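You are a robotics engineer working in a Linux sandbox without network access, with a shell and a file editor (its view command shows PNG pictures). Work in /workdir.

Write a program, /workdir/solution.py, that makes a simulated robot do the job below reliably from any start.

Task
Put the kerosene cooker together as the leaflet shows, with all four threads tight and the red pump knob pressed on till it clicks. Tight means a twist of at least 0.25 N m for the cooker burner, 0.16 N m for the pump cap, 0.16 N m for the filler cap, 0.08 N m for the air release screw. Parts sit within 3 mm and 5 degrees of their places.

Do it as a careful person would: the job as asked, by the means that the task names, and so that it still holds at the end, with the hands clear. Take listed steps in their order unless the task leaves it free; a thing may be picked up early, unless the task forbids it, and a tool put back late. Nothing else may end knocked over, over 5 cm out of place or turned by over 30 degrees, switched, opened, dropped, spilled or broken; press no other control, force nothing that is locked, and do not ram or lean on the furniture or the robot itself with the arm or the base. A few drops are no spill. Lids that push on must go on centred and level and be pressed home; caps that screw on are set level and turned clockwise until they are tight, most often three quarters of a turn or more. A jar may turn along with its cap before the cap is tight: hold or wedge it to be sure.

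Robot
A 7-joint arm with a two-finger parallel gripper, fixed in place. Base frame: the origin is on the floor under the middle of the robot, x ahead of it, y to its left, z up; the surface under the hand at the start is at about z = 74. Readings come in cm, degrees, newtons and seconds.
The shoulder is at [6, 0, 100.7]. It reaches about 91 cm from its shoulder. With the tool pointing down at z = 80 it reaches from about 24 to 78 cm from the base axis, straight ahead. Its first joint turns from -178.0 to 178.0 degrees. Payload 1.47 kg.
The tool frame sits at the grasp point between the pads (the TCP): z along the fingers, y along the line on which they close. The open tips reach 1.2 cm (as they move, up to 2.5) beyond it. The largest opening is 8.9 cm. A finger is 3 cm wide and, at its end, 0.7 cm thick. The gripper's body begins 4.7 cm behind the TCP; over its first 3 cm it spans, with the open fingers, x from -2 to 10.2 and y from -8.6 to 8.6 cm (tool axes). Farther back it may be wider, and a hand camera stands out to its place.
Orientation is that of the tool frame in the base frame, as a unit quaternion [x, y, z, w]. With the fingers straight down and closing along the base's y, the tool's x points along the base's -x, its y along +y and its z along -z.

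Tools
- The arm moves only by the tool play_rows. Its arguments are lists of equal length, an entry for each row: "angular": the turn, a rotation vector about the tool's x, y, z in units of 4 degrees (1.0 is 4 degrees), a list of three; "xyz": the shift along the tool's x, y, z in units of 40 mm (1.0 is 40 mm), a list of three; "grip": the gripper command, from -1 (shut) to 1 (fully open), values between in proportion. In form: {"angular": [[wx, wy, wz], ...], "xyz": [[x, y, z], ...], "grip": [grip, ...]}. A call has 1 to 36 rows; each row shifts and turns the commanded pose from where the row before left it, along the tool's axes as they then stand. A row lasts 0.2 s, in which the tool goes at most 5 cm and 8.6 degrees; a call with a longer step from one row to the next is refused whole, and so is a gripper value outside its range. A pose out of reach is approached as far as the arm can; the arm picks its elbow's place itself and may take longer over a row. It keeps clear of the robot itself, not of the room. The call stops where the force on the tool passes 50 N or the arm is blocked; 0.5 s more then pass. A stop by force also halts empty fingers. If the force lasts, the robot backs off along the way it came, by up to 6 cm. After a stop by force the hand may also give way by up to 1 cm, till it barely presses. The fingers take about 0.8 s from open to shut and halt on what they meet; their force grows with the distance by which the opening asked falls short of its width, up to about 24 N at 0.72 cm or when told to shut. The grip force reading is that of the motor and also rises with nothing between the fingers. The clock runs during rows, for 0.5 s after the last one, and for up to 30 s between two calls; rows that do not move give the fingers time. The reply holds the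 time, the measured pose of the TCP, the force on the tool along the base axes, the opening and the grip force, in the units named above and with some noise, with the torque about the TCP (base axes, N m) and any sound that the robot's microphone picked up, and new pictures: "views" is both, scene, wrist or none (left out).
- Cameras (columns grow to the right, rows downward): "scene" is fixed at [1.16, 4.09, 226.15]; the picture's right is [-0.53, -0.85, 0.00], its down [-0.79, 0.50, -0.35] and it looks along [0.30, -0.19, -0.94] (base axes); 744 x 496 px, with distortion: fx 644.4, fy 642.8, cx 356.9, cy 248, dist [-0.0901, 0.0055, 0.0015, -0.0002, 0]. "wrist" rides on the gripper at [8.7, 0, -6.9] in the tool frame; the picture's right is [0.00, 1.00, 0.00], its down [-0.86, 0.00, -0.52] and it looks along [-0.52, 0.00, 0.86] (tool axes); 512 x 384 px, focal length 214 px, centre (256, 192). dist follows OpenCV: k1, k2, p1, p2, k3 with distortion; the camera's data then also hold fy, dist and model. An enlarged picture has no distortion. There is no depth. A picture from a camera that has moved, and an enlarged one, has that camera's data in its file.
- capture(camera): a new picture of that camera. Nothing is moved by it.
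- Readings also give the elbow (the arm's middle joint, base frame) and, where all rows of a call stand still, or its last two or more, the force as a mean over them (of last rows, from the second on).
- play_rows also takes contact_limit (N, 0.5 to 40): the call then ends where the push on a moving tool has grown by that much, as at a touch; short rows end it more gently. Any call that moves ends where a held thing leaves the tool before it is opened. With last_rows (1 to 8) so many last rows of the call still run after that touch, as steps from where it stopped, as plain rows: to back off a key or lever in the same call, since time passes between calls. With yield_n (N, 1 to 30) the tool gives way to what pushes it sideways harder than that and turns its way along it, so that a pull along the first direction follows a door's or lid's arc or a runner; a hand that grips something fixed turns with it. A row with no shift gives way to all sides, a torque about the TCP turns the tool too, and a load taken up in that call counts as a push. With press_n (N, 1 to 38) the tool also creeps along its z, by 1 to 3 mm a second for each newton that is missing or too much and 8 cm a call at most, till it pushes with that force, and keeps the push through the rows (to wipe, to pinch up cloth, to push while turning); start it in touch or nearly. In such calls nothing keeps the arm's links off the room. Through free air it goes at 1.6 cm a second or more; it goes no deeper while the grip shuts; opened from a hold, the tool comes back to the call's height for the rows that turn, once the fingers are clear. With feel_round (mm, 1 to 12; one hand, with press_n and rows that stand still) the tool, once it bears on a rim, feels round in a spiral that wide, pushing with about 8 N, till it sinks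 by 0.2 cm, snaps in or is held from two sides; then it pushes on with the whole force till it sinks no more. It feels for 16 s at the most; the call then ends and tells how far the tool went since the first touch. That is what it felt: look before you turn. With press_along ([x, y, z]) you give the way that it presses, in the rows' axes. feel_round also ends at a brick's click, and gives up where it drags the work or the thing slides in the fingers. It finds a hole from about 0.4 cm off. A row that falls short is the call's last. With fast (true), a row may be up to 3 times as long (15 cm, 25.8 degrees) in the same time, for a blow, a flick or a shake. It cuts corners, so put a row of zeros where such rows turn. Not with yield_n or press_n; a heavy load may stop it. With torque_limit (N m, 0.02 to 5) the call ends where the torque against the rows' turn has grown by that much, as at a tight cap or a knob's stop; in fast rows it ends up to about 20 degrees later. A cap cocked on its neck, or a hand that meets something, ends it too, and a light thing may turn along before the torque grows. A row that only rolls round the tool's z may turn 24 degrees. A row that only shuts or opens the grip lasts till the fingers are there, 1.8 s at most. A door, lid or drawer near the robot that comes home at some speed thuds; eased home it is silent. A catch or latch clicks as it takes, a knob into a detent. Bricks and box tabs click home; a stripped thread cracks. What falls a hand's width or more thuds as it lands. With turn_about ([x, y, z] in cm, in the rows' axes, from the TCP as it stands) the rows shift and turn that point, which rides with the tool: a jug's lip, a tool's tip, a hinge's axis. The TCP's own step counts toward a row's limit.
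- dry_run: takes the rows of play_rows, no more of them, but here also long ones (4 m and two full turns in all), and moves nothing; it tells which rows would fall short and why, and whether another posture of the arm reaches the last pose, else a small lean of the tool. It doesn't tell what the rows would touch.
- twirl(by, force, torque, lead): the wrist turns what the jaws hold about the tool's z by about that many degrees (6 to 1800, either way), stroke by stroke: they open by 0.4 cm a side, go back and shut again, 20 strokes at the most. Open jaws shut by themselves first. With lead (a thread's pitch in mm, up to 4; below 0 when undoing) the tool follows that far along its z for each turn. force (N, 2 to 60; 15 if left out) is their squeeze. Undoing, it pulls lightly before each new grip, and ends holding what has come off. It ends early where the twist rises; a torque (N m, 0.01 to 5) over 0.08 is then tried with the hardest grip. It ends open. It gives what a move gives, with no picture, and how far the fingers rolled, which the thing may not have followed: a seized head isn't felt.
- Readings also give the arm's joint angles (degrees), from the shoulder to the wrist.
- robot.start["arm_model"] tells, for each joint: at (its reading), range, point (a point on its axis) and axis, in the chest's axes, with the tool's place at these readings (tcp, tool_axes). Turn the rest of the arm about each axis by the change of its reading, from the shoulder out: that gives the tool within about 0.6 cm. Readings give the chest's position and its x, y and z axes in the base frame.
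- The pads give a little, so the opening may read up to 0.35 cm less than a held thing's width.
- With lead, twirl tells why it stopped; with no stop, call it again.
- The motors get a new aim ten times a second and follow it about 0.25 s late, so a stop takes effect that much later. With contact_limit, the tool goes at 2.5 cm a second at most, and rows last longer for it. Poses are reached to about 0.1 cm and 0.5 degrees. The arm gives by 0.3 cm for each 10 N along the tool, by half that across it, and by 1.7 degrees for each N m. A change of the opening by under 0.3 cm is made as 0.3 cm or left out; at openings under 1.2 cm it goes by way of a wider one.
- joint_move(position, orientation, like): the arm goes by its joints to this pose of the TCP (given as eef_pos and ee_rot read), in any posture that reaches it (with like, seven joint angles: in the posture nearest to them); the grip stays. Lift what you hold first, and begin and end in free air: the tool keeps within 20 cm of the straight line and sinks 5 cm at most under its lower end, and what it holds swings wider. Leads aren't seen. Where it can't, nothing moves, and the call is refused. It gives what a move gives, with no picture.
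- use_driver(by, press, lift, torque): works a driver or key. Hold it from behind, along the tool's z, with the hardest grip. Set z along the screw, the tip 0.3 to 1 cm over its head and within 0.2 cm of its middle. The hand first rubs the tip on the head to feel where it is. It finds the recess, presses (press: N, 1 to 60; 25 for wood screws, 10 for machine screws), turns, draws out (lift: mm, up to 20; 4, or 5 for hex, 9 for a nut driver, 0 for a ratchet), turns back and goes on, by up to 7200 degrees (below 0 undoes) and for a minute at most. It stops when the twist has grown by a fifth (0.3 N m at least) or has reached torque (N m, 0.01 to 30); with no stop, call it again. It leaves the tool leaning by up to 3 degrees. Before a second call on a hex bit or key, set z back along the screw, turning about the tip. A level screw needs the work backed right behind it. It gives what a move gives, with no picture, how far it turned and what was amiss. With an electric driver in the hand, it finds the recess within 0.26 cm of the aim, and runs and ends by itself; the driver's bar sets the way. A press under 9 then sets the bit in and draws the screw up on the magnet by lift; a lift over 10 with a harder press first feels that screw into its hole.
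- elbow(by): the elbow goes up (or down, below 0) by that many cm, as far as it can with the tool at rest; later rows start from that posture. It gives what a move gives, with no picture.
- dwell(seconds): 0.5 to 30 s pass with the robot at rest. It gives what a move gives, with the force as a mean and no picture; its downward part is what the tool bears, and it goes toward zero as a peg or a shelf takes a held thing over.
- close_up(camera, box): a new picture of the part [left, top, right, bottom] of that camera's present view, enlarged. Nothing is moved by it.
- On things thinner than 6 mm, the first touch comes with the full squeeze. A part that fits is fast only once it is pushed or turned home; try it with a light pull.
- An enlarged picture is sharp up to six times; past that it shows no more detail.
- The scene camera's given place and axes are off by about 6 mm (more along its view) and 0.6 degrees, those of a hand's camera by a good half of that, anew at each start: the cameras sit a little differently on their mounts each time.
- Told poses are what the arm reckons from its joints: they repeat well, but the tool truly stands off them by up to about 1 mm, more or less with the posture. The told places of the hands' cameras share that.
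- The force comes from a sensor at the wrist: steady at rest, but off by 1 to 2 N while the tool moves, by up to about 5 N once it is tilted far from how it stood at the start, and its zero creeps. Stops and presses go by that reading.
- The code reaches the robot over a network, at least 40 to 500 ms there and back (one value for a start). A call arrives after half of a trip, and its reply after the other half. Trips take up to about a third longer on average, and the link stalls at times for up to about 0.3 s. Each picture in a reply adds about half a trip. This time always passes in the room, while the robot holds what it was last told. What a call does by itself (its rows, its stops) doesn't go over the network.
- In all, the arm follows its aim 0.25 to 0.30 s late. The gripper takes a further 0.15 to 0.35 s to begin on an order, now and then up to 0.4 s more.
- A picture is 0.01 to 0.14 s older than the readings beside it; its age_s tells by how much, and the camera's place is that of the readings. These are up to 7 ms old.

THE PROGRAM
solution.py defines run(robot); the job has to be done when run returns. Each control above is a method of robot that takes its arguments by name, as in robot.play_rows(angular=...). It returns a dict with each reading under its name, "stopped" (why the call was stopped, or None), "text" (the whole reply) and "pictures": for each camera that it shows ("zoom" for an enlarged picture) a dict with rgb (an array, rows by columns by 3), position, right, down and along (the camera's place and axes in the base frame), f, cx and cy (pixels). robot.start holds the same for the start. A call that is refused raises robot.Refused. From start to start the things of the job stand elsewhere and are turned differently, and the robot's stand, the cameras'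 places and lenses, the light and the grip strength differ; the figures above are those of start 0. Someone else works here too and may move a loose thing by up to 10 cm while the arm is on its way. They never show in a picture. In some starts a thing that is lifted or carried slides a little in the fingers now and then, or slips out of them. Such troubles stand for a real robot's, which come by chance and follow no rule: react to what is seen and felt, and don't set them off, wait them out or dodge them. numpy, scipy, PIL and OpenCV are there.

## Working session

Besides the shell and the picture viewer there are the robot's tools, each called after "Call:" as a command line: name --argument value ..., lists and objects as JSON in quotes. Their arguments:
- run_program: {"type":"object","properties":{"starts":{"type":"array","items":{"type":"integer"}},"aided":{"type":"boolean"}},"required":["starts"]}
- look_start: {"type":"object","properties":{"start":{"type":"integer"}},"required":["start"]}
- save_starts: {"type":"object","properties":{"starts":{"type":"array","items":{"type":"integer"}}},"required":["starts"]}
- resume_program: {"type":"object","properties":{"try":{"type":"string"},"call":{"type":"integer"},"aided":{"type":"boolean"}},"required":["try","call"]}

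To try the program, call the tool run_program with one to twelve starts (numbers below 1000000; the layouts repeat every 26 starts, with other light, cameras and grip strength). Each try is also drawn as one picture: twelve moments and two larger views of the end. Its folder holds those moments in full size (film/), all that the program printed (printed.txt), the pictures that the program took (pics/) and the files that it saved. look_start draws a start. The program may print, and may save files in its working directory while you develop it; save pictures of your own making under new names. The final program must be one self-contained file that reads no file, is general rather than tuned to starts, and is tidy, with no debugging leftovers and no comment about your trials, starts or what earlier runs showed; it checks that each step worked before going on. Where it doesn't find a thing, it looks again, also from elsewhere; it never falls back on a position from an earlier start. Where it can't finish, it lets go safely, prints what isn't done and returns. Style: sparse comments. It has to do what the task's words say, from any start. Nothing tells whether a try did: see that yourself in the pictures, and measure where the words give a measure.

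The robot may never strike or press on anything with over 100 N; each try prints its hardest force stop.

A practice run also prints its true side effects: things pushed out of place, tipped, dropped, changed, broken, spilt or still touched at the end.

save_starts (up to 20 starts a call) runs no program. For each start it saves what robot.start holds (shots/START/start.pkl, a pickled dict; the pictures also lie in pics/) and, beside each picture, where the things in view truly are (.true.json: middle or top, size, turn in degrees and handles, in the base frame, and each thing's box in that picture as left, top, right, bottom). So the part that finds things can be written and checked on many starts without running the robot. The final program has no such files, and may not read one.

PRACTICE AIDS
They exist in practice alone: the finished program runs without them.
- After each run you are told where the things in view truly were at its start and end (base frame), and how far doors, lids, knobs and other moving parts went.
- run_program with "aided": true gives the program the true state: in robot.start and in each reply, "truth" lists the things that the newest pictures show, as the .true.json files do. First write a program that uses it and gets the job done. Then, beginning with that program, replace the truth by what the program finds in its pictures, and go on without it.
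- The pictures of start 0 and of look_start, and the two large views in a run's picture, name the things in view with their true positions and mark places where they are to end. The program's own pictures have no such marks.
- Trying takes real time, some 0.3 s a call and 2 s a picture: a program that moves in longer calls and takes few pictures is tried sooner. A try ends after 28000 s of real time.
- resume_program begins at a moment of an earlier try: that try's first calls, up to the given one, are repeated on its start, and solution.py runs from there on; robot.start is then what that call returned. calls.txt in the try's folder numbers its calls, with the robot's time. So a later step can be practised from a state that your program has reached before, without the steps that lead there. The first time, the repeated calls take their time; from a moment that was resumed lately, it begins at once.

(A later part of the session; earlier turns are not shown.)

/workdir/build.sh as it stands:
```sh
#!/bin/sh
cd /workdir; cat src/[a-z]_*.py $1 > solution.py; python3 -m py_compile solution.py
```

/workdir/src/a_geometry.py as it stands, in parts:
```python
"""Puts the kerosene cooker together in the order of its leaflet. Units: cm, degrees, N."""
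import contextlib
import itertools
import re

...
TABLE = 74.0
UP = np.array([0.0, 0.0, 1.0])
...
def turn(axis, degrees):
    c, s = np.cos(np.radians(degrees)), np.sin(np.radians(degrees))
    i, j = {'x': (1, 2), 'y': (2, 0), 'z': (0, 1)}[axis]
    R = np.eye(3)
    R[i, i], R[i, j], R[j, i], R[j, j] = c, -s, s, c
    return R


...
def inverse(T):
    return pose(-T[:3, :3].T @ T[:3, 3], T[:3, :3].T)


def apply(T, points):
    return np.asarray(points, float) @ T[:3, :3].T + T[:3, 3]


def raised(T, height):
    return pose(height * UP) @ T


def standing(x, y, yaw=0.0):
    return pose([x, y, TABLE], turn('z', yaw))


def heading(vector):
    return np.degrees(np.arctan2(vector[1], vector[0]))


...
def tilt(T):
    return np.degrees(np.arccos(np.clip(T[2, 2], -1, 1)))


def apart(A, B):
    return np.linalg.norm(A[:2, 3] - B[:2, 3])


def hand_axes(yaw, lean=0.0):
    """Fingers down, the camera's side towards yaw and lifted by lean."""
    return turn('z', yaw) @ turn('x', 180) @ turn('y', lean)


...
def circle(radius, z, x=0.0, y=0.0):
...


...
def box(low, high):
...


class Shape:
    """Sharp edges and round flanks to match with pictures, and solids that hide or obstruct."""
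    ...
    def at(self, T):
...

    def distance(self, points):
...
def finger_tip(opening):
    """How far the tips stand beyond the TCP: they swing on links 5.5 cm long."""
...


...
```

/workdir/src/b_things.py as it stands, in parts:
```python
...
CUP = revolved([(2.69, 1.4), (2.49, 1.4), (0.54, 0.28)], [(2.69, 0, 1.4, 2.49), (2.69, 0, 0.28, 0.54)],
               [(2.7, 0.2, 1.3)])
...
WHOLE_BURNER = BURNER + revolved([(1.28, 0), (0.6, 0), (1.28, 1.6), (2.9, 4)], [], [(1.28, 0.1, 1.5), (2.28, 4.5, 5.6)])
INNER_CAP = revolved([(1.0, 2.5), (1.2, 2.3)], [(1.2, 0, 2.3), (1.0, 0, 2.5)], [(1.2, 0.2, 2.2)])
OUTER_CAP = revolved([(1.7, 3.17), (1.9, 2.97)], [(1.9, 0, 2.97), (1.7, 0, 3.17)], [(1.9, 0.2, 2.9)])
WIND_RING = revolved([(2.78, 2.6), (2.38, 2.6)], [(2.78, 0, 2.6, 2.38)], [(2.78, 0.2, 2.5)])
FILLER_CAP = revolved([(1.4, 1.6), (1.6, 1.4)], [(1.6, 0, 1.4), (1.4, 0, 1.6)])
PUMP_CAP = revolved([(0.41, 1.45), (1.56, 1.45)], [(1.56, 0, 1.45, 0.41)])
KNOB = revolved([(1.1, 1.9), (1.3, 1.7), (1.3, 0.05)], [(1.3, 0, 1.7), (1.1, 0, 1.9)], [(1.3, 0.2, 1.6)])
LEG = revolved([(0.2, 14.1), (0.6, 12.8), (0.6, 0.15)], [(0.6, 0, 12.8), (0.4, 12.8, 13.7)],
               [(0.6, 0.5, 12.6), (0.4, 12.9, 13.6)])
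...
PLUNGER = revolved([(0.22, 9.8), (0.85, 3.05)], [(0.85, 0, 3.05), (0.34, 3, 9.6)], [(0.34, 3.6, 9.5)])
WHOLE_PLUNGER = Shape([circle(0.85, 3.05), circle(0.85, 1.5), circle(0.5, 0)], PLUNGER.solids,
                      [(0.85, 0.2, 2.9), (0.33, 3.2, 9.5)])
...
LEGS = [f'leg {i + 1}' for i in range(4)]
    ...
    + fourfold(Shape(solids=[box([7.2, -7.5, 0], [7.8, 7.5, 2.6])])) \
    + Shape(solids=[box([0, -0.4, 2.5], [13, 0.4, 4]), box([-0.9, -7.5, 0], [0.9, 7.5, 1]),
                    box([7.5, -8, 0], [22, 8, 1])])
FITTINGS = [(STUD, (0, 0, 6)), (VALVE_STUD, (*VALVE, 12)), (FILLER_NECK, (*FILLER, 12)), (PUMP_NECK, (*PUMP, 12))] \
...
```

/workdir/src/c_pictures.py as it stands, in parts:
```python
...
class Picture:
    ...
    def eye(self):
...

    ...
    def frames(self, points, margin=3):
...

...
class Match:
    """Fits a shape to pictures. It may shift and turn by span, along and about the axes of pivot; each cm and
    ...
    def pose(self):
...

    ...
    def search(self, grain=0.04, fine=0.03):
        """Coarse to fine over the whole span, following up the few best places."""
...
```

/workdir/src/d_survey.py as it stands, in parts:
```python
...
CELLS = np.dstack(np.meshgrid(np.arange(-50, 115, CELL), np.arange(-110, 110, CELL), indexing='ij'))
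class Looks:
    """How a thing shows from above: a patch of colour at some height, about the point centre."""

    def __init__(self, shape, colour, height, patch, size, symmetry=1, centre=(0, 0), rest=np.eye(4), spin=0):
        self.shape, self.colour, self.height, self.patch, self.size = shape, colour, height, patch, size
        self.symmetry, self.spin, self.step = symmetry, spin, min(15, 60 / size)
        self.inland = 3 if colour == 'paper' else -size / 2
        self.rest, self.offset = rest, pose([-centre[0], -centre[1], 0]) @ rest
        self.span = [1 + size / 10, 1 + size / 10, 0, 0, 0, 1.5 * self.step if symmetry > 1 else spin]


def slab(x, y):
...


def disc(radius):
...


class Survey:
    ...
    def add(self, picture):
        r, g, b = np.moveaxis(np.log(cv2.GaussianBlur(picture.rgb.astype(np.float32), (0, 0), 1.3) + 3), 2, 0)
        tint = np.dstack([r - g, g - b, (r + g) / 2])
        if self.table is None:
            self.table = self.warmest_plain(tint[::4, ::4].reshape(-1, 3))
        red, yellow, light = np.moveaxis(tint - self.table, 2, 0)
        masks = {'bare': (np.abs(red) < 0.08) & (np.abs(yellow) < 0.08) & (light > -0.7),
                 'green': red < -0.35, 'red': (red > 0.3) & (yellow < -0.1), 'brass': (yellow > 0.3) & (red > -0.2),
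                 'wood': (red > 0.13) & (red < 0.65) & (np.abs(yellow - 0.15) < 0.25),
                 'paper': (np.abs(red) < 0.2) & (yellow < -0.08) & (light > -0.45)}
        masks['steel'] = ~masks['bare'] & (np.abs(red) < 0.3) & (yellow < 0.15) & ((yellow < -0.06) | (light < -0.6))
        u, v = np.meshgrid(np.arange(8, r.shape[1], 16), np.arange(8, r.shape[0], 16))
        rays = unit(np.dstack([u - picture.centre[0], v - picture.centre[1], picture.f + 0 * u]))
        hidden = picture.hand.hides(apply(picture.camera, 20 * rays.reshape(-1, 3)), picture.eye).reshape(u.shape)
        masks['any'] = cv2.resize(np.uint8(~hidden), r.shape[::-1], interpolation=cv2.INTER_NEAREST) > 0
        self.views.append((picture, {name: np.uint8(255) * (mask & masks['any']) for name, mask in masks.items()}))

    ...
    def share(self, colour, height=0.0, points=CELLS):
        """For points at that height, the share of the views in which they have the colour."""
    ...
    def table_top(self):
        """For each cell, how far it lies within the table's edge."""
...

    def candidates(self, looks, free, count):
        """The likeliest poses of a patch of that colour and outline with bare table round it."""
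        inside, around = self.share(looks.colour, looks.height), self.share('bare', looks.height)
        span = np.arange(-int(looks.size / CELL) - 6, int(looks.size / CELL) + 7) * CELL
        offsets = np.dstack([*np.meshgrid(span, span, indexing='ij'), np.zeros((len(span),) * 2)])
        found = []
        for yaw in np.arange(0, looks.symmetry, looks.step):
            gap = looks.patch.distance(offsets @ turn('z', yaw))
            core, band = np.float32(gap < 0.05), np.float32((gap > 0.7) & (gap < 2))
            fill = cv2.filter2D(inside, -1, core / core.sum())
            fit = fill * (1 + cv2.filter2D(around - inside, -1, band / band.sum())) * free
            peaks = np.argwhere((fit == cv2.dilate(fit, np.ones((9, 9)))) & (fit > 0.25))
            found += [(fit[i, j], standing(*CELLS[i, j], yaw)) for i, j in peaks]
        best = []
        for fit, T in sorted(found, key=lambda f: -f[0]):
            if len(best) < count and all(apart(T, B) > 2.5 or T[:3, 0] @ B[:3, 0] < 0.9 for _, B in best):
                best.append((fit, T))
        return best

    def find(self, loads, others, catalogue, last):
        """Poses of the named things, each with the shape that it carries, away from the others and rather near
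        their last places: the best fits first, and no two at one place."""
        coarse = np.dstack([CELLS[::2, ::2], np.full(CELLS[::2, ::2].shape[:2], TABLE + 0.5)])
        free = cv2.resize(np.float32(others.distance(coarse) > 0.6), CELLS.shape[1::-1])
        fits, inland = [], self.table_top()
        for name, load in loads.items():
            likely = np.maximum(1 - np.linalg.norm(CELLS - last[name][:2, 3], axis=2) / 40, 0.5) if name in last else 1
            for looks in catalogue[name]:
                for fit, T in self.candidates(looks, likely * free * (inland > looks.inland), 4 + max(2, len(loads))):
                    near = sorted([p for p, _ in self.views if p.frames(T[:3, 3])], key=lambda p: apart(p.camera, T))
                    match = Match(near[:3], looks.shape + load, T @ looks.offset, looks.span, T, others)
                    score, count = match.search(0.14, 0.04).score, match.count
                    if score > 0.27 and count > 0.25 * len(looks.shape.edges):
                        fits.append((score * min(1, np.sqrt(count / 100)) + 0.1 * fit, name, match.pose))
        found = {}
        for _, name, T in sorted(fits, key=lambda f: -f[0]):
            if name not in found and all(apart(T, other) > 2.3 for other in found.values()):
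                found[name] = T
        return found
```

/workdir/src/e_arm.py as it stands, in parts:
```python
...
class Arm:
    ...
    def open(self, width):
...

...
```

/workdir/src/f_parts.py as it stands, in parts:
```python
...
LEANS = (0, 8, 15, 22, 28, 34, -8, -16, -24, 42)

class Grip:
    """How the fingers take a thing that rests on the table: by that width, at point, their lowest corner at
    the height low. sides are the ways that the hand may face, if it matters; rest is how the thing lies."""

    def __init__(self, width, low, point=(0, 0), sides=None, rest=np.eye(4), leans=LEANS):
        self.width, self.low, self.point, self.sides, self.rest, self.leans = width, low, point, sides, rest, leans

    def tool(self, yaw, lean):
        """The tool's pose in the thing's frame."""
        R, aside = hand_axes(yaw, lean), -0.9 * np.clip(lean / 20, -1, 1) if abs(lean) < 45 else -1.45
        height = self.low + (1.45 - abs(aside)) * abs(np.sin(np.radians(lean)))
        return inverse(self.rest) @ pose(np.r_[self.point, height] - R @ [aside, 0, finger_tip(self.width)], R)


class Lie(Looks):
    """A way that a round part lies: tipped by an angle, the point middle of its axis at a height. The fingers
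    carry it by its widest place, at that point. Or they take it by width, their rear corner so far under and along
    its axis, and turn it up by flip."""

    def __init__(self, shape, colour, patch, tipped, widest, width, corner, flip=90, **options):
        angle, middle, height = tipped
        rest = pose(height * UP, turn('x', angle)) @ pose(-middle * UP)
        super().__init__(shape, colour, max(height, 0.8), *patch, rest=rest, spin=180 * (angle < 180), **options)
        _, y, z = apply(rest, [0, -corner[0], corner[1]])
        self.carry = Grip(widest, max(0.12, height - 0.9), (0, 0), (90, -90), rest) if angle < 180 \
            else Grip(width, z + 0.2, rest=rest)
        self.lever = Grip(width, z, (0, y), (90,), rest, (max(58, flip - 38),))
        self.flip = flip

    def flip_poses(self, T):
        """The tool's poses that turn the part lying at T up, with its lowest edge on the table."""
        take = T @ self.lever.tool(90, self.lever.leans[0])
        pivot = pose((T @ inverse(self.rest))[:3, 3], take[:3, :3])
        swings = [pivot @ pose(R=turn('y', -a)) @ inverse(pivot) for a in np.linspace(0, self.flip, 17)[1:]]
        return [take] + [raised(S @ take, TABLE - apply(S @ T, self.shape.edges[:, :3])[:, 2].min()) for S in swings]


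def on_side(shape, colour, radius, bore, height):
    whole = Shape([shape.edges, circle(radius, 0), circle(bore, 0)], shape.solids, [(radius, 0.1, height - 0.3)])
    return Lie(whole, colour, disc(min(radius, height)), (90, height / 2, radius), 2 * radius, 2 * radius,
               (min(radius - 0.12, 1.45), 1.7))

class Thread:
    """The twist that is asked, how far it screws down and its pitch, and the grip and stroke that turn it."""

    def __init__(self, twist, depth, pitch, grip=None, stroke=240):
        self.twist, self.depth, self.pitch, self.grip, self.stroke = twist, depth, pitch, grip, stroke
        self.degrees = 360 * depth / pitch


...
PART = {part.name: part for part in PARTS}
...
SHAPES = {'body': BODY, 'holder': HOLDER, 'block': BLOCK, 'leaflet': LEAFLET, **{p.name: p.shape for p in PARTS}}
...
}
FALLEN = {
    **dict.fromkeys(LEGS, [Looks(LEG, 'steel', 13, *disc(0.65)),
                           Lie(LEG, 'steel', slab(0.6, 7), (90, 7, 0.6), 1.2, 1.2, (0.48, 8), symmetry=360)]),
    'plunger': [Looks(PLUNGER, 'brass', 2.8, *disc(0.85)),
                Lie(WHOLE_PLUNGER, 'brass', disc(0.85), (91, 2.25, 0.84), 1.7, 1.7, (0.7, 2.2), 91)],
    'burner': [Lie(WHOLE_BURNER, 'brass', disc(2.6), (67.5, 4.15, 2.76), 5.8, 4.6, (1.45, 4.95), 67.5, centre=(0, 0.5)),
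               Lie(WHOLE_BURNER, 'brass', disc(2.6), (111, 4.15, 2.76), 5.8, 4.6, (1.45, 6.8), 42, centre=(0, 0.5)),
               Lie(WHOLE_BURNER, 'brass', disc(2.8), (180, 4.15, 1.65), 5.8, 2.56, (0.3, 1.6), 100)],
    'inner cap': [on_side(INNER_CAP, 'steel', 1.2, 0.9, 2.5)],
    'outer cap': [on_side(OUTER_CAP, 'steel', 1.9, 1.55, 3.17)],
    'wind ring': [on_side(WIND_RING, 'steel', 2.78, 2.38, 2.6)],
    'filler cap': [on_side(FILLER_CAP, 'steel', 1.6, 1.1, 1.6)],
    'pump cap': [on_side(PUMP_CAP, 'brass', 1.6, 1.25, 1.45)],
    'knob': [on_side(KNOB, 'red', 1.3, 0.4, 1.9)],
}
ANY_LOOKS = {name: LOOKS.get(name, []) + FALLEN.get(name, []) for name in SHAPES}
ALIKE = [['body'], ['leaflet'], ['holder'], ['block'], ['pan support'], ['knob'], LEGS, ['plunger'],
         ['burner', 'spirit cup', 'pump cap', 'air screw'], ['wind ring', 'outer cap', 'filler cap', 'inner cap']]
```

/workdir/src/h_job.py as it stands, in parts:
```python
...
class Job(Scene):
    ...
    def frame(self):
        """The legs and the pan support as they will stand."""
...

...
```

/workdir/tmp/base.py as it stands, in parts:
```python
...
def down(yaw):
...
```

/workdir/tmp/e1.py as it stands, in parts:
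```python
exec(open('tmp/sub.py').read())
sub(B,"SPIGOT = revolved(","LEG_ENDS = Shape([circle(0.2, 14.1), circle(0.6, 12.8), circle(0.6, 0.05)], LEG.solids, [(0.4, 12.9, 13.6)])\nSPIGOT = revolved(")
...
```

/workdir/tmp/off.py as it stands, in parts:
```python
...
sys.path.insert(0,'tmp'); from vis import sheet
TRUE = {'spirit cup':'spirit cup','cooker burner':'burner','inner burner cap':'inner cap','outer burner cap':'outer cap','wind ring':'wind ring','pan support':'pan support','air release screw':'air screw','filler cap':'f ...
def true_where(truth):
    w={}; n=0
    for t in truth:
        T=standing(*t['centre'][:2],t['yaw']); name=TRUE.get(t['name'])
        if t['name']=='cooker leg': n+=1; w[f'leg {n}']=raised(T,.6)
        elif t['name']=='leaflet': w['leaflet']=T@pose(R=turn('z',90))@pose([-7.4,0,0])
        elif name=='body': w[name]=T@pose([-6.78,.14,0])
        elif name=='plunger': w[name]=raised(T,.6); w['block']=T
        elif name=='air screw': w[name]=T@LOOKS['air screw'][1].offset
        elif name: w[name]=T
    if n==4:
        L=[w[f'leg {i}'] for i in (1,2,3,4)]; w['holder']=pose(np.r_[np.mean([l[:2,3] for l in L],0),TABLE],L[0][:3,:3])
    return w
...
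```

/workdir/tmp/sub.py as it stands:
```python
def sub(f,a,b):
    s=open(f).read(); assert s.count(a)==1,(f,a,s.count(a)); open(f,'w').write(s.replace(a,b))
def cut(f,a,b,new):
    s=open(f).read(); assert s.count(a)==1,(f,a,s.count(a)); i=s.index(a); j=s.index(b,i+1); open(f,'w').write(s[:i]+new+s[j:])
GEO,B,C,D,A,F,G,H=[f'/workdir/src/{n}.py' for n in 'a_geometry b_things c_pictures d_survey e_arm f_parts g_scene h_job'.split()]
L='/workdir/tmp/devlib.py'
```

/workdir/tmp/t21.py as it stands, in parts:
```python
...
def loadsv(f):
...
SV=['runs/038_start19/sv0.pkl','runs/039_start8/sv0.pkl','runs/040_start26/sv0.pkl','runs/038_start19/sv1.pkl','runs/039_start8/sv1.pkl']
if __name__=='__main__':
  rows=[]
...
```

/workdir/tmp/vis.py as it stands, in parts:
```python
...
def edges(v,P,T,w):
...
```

View /workdir/tmp/m.png

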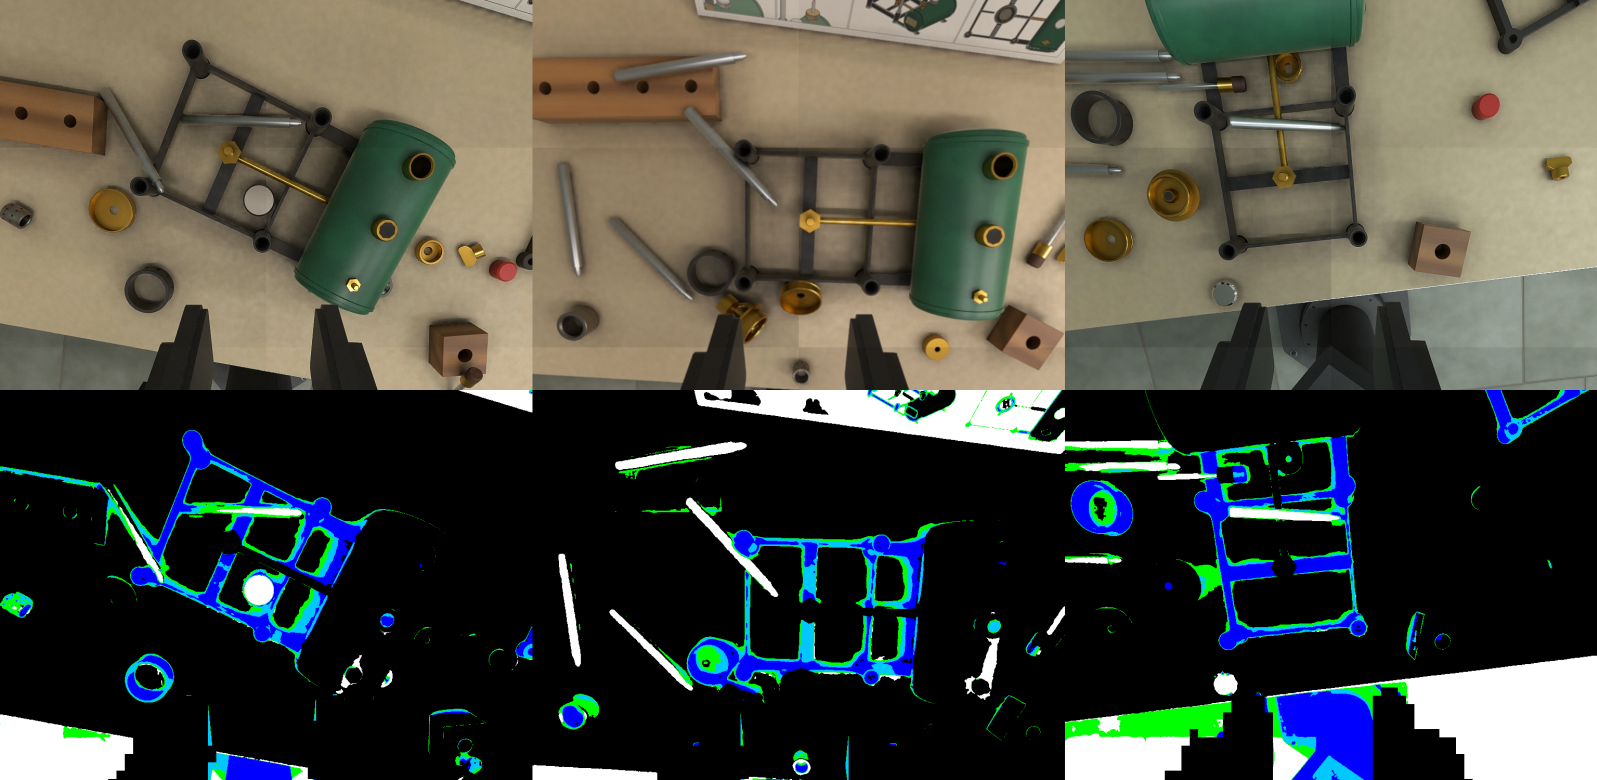

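```bash
cd /workdir && cp -r src tmp/src_033 && python3 - <<'E'
exec(open('tmp/sub.py').read())
# frame rails
sub(B,"""box([-0.9, -7.5, 0], [0.9, 7.5, 1]),
                    box([7.5, -8, 0], [22, 8, 1])])""","""box([-0.9, -7.5, 0], [0.9, 7.5, 1]),
                    box([7.5, -8.5, 0], [22, -6.3, 1]), box([7.5, 6.3, 0], [22, 8.5, 1])])""")
# survey
sub(D,"""    \"\"\"How a thing shows from above: a patch of colour at some height, about the point centre.\"\"\"

""","""    \"\"\"How a thing shows from above: a patch of colour at some height, about the point centre.\"\"\"

    perches = (0,)

""")
sub(D,"""        u, v = np.meshgrid(""","""        masks['shiny'] = masks['steel'] & (yellow < -0.06) & (light > -0.8)
        u, v = np.meshgrid(""")
sub(D,"""    def candidates(self, looks, free, count):
        \"\"\"The likeliest poses of a patch of that colour and outline with bare table round it.\"\"\"
        inside, around = self.share(looks.colour, looks.height), self.share('bare', looks.height)
""","""    def candidates(self, looks, perch, free, count):
        \"\"\"The likeliest poses of a patch of that colour and outline with bare table round it.\"\"\"
        inside, around = (self.share(colour, looks.height + perch) for colour in (looks.colour, 'bare'))
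""")
sub(D,"found += [(fit[i, j], standing(*CELLS[i, j], yaw)) for i, j in peaks]","found += [(fit[i, j], raised(standing(*CELLS[i, j], yaw), perch)) for i, j in peaks]")
cut(D,"        coarse = np.dstack(","        found = {}\n","""        @functools.cache
        def free(perch):
            coarse = np.dstack([CELLS[::2, ::2], np.full(CELLS[::2, ::2].shape[:2], TABLE + perch + 0.5)])
            return cv2.resize(np.float32(others.distance(coarse) > 0.6), CELLS.shape[1::-1])

        fits, inland, most = [], self.table_top(), 4 + max(2, len(loads))
        for name, load in loads.items():
            likely = np.maximum(1 - np.linalg.norm(CELLS - last[name][:2, 3], axis=2) / 40, 0.5) if name in last else 1
            for looks in catalogue[name]:
                spots = [spot for perch in looks.perches
                         for spot in self.candidates(looks, perch, likely * free(perch) * (inland > looks.inland), most)]
                for fit, T in sorted(spots, key=lambda spot: -spot[0])[:most]:
                    near = sorted([p for p, _ in self.views if p.frames(T[:3, 3])], key=lambda p: apart(p.camera, T))
                    match = Match(near[:3], looks.shape + load, T @ looks.offset, looks.span, T, others)
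                    score, count = match.search(0.14, 0.04).score, match.count
                    if score > 0.27 and count > 0.25 * len(looks.shape.edges):
                        fits.append((score * min(1, np.sqrt(count / 100)) + 0.1 * fit, name, match.pose))
""")
sub(GEO,"import contextlib\n","import contextlib\nimport functools\n")
# parts
cut(F,"class Grip:","class Thread:",'''class Grip:
    """How the fingers take a thing that rests on the table: by that width, at point, their lowest corner at
    the height low. sides are the ways that the hand may face, if it matters; rest is how the thing lies."""

    def __init__(self, width, low, point=(0, 0), sides=None, rest=np.eye(4), leans=LEANS):
        self.width, self.low, self.point, self.sides, self.rest, self.leans = width, low, point, sides, rest, leans

    def tool(self, yaw, lean):
        """The tool's pose in the thing's frame."""
        R, aside = hand_axes(yaw, lean), -0.9 * np.clip(lean / 20, -1, 1) if abs(lean) < 45 else -1.45
        height = self.low + (1.45 - abs(aside)) * abs(np.sin(np.radians(lean)))
        return inverse(self.rest) @ pose(np.r_[self.point, height] - R @ [aside, 0, finger_tip(self.width)], R)


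class Lie(Looks):
    """A way that a round part lies: tipped by an angle, the point middle of its axis at a height. The fingers
    carry it by its widest place, at that point. Or they take it by width, their rear corner so far under and along
    its axis, and turn it up by flip."""

    def __init__(self, shape, colour, patch, tipped, widest, width, corner, flip=90, along=(0,), **options):
        angle, middle, height = tipped
        rest = pose(height * UP, turn('x', angle)) @ pose(-middle * UP)
        super().__init__(shape, colour, max(height, 0.8), *patch, rest=rest, spin=180 * (angle < 180), **options)
        _, y, z = apply(rest, [0, -corner[0], corner[1]])
        self.carries = [Grip(widest, max(0.12, height - 0.9), (0, s), (90, -90), rest) for s in along] \\
            if self.spin else [Grip(width, z + 0.2, rest=rest)]
        self.lever = Grip(width, z, (0, y), (90,), rest, (max(58, flip - 38),))
        self.flip = flip

    def flat(self, T):
        """The nearest pose in which it lies so on the table."""
        ground = T @ inverse(self.rest)
        return standing(*ground[:2, 3], heading(ground[:3, 0])) @ self.rest

    def flip_poses(self, T):
        """The tool's poses that turn the part lying at T up, with its lowest edge on the table."""
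        take = T @ self.lever.tool(90, self.lever.leans[0])
        pivot = pose((T @ inverse(self.rest))[:3, 3], take[:3, :3])
        swings = [pivot @ pose(R=turn('y', -a)) @ inverse(pivot) for a in np.linspace(0, self.flip, 17)[1:]]
        return [take] + [raised(S @ take, TABLE - apply(S @ T, self.shape.edges[:, :3])[:, 2].min()) for S in swings]


class Rod(Lie):
    """A long part that lies on the table or across other things; it shows by its shiny shaft."""

    perches = (0, 1.9, 3.8)

    def __init__(self, shape, shaft, *lie, **options):
        super().__init__(shape, 'shiny', slab(*shaft), *lie, **options)
        self.span = [0.8, 2.4, 1.2, 30, 0, 10]


def tumbled(shape, colour, radius, bore, height):
    """A cap on its side and upside down."""
    whole = Shape([shape.edges, circle(radius - 0.02, 0), circle(bore, 0)], shape.solids, [(radius, 0.1, height - 0.3)])
    width = 2 * radius
    return [Lie(whole, colour, disc(min(radius, height)), (90, height / 2, radius), width, width,
                (min(radius - 0.12, 2.3), 1.7)),
            Lie(whole, colour, disc(radius), (180, height / 2, height / 2), width, width,
                (min(radius - 1.7, 0.3), height - 0.12))]


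''')
cut(F,"FALLEN = {","ANY_LOOKS =","""FALLEN = {
    **dict.fromkeys(LEGS, [Looks(LEG, 'steel', 13, *disc(0.65)),
                           Rod(LEG, (0.6, 7), (90, 7, 0.6), 1.2, 1.2, (0.48, 8), along=(0, 3, -3, 5.5, -4.5),
                               symmetry=180)]),
    'plunger': [Looks(PLUNGER, 'brass', 2.8, *disc(0.85)),
                Rod(WHOLE_PLUNGER, (0.35, 3.3), (91, 2.25, 0.84), 1.7, 1.7, (0.7, 2.2), 91, symmetry=360,
                    centre=(0, -4.2))],
    'burner': [Lie(WHOLE_BURNER, 'brass', disc(2.6), (67.5, 4.15, 2.76), 5.8, 4.6, (1.45, 4.95), 67.5, centre=(0, 0.5)),
               Lie(WHOLE_BURNER, 'brass', disc(2.6), (111, 4.15, 2.76), 5.8, 4.6, (1.45, 6.8), 42, centre=(0, 0.5)),
               Lie(WHOLE_BURNER, 'brass', disc(2.8), (180, 4.15, 1.65), 5.8, 2.56, (0.3, 1.6), 100)],
    'spirit cup': tumbled(CUP, 'brass', 2.7, 0.7, 1.4),
    'inner cap': tumbled(INNER_CAP, 'steel', 1.2, 0.9, 2.5),
    'outer cap': tumbled(OUTER_CAP, 'steel', 1.9, 1.48, 3.17),
    'wind ring': tumbled(WIND_RING, 'steel', 2.78, 2.38, 2.6)[:1],
    'filler cap': tumbled(FILLER_CAP, 'steel', 1.6, 1.22, 1.6),
    'pump cap': tumbled(PUMP_CAP, 'brass', 1.6, 1.32, 1.45),
    'knob': tumbled(KNOB, 'red', 1.3, 0.5, 1.9),
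}
""")
E
./build.sh && cat > tmp/t22.py <<'E'
exec(open('/workdir/tmp/t21.py').read().split('if __name')[0])
import time
TN={'spirit cup':'spirit cup','burner':'cooker burner','inner cap':'inner burner cap','outer cap':'outer burner cap','wind ring':'wind ring','filler cap':'filler cap','plunger':'pump plunger','pump cap':'pump cap','knob':'pump knob',**{l:'cooker leg' for l in LEGS}}
for f in SV:
    s,where,tr=loadsv(f)
    for name in (sys.argv[1:] or TN):
        ts=[t for t in tr if t['name']==TN[name] and np.hypot(*(np.array(t['centre'][:2])-where[name][:2,3]))<6]
        if not ts: continue
        t=min(ts,key=lambda t:np.hypot(*(np.array(t['centre'][:2])-where[name][:2,3])))
        if sum(p.frames(np.array(t['centre']),30) for p,_ in s.views)<2: continue
        others=sum((SHAPES[n].at(T) for n,T in where.items() if n!=name),Shape())
        t0=time.time(); r=s.find({name:Shape()},others,ANY_LOOKS,{name:pose([3,-3,0])@where[name]})
        T=r.get(name)
        print(f[5:16],name,'true tilt',t['tilt'],'z',t['centre'][2],'->',None if T is None else (round(tilt(T)),np.round(apply(T,PART[name].height/2*UP)-t['centre'],1).tolist()),round(time.time()-t0),'s',flush=True)
E
head -5 tmp/off.py; timeout 570 python3 tmp/t22.py 'leg 1' 'leg 2' 'leg 3' 'leg 4' plunger
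```

```text
import pickle,time,glob,sys,os
os.chdir('/workdir')
exec(''.join(open(f).read() for f in sorted(glob.glob('src/[a-z]_*.py'))))
sys.path.insert(0,'tmp'); from vis import sheet
TRUE = {'spirit cup':'spirit cup','cooker burner':'burner','inner burner cap':'inner cap','outer burner cap':'outer cap','wind ring':'wind ring','pan support':'pan support','air release screw':'air screw','filler cap':'filler cap','pump plunger':'plunger','pump cap':'pump cap','pump knob':'knob','kerosene cooker body':'body'}
038_start19 leg 1 true tilt 75 z 76.4 -> (98, [5.4, -10.3, -2.5]) 33 s
038_start19 leg 4 true tilt 80 z 75.8 -> (114, [1.1, -2.5, -1.0]) 25 s
038_start19 plunger true tilt 131 z 77.4 -> (123, [-2.2, -2.8, 2.7]) 40 s
039_start8/ leg 1 true tilt 90 z 74.6 -> (91, [0.4, -0.4, -0.0]) 37 s
039_start8/ leg 2 true tilt 95 z 77.6 -> (66, [1.4, 1.9, -4.0]) 36 s
039_start8/ leg 3 true tilt 90 z 74.6 -> (88, [4.5, 9.7, 0.1]) 36 s
039_start8/ leg 4 true tilt 90 z 78.2 -> (106, [-8.4, -4.7, -1.8]) 34 s
040_start26 leg 1 true tilt 90 z 74.6 -> (87, [2.0, -1.6, 0.9]) 30 s
040_start26 leg 2 true tilt 90 z 74.6 -> (88, [2.3, -1.4, 0.6]) 27 s
040_start26 leg 3 true tilt 120 z 77.7 -> (56, [0.2, 0.3, -0.1]) 36 s
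040_start26 plunger true tilt 86 z 75.2 -> (64, [3.9, 1.5, -0.1]) 39 s
038_start19 plunger true tilt 131 z 77.4 -> (0, [19.9, 22.4, 1.5]) 42 s
039_start8/ plunger true tilt 91 z 74.8 -> (88, [0.0, 0.1, 0.2]) 27 s
```

```bash
cd /workdir && wc -l src/*.py tmp/src_033/*.py && ls runs | tail -20
```

```text
   211 src/a_geometry.py
    62 src/b_things.py
   222 src/c_pictures.py
   126 src/d_survey.py
   207 src/e_arm.py
   163 src/f_parts.py
   224 src/g_scene.py
   495 src/h_job.py
   210 tmp/src_033/a_geometry.py
    62 tmp/src_033/b_things.py
   222 tmp/src_033/c_pictures.py
   118 tmp/src_033/d_survey.py
   207 tmp/src_033/e_arm.py
   141 tmp/src_033/f_parts.py
   224 tmp/src_033/g_scene.py
   495 tmp/src_033/h_job.py
  3389 total
033_start124
033_start125
033_start126
033_start127
033_start128
033_start129
033_start130
033_start140
034_start1
034_start19
034_start26
034_start3
034_start4
034_start8
035_start19
036_start8
037_start4
038_start19
039_start8
040_start26
```

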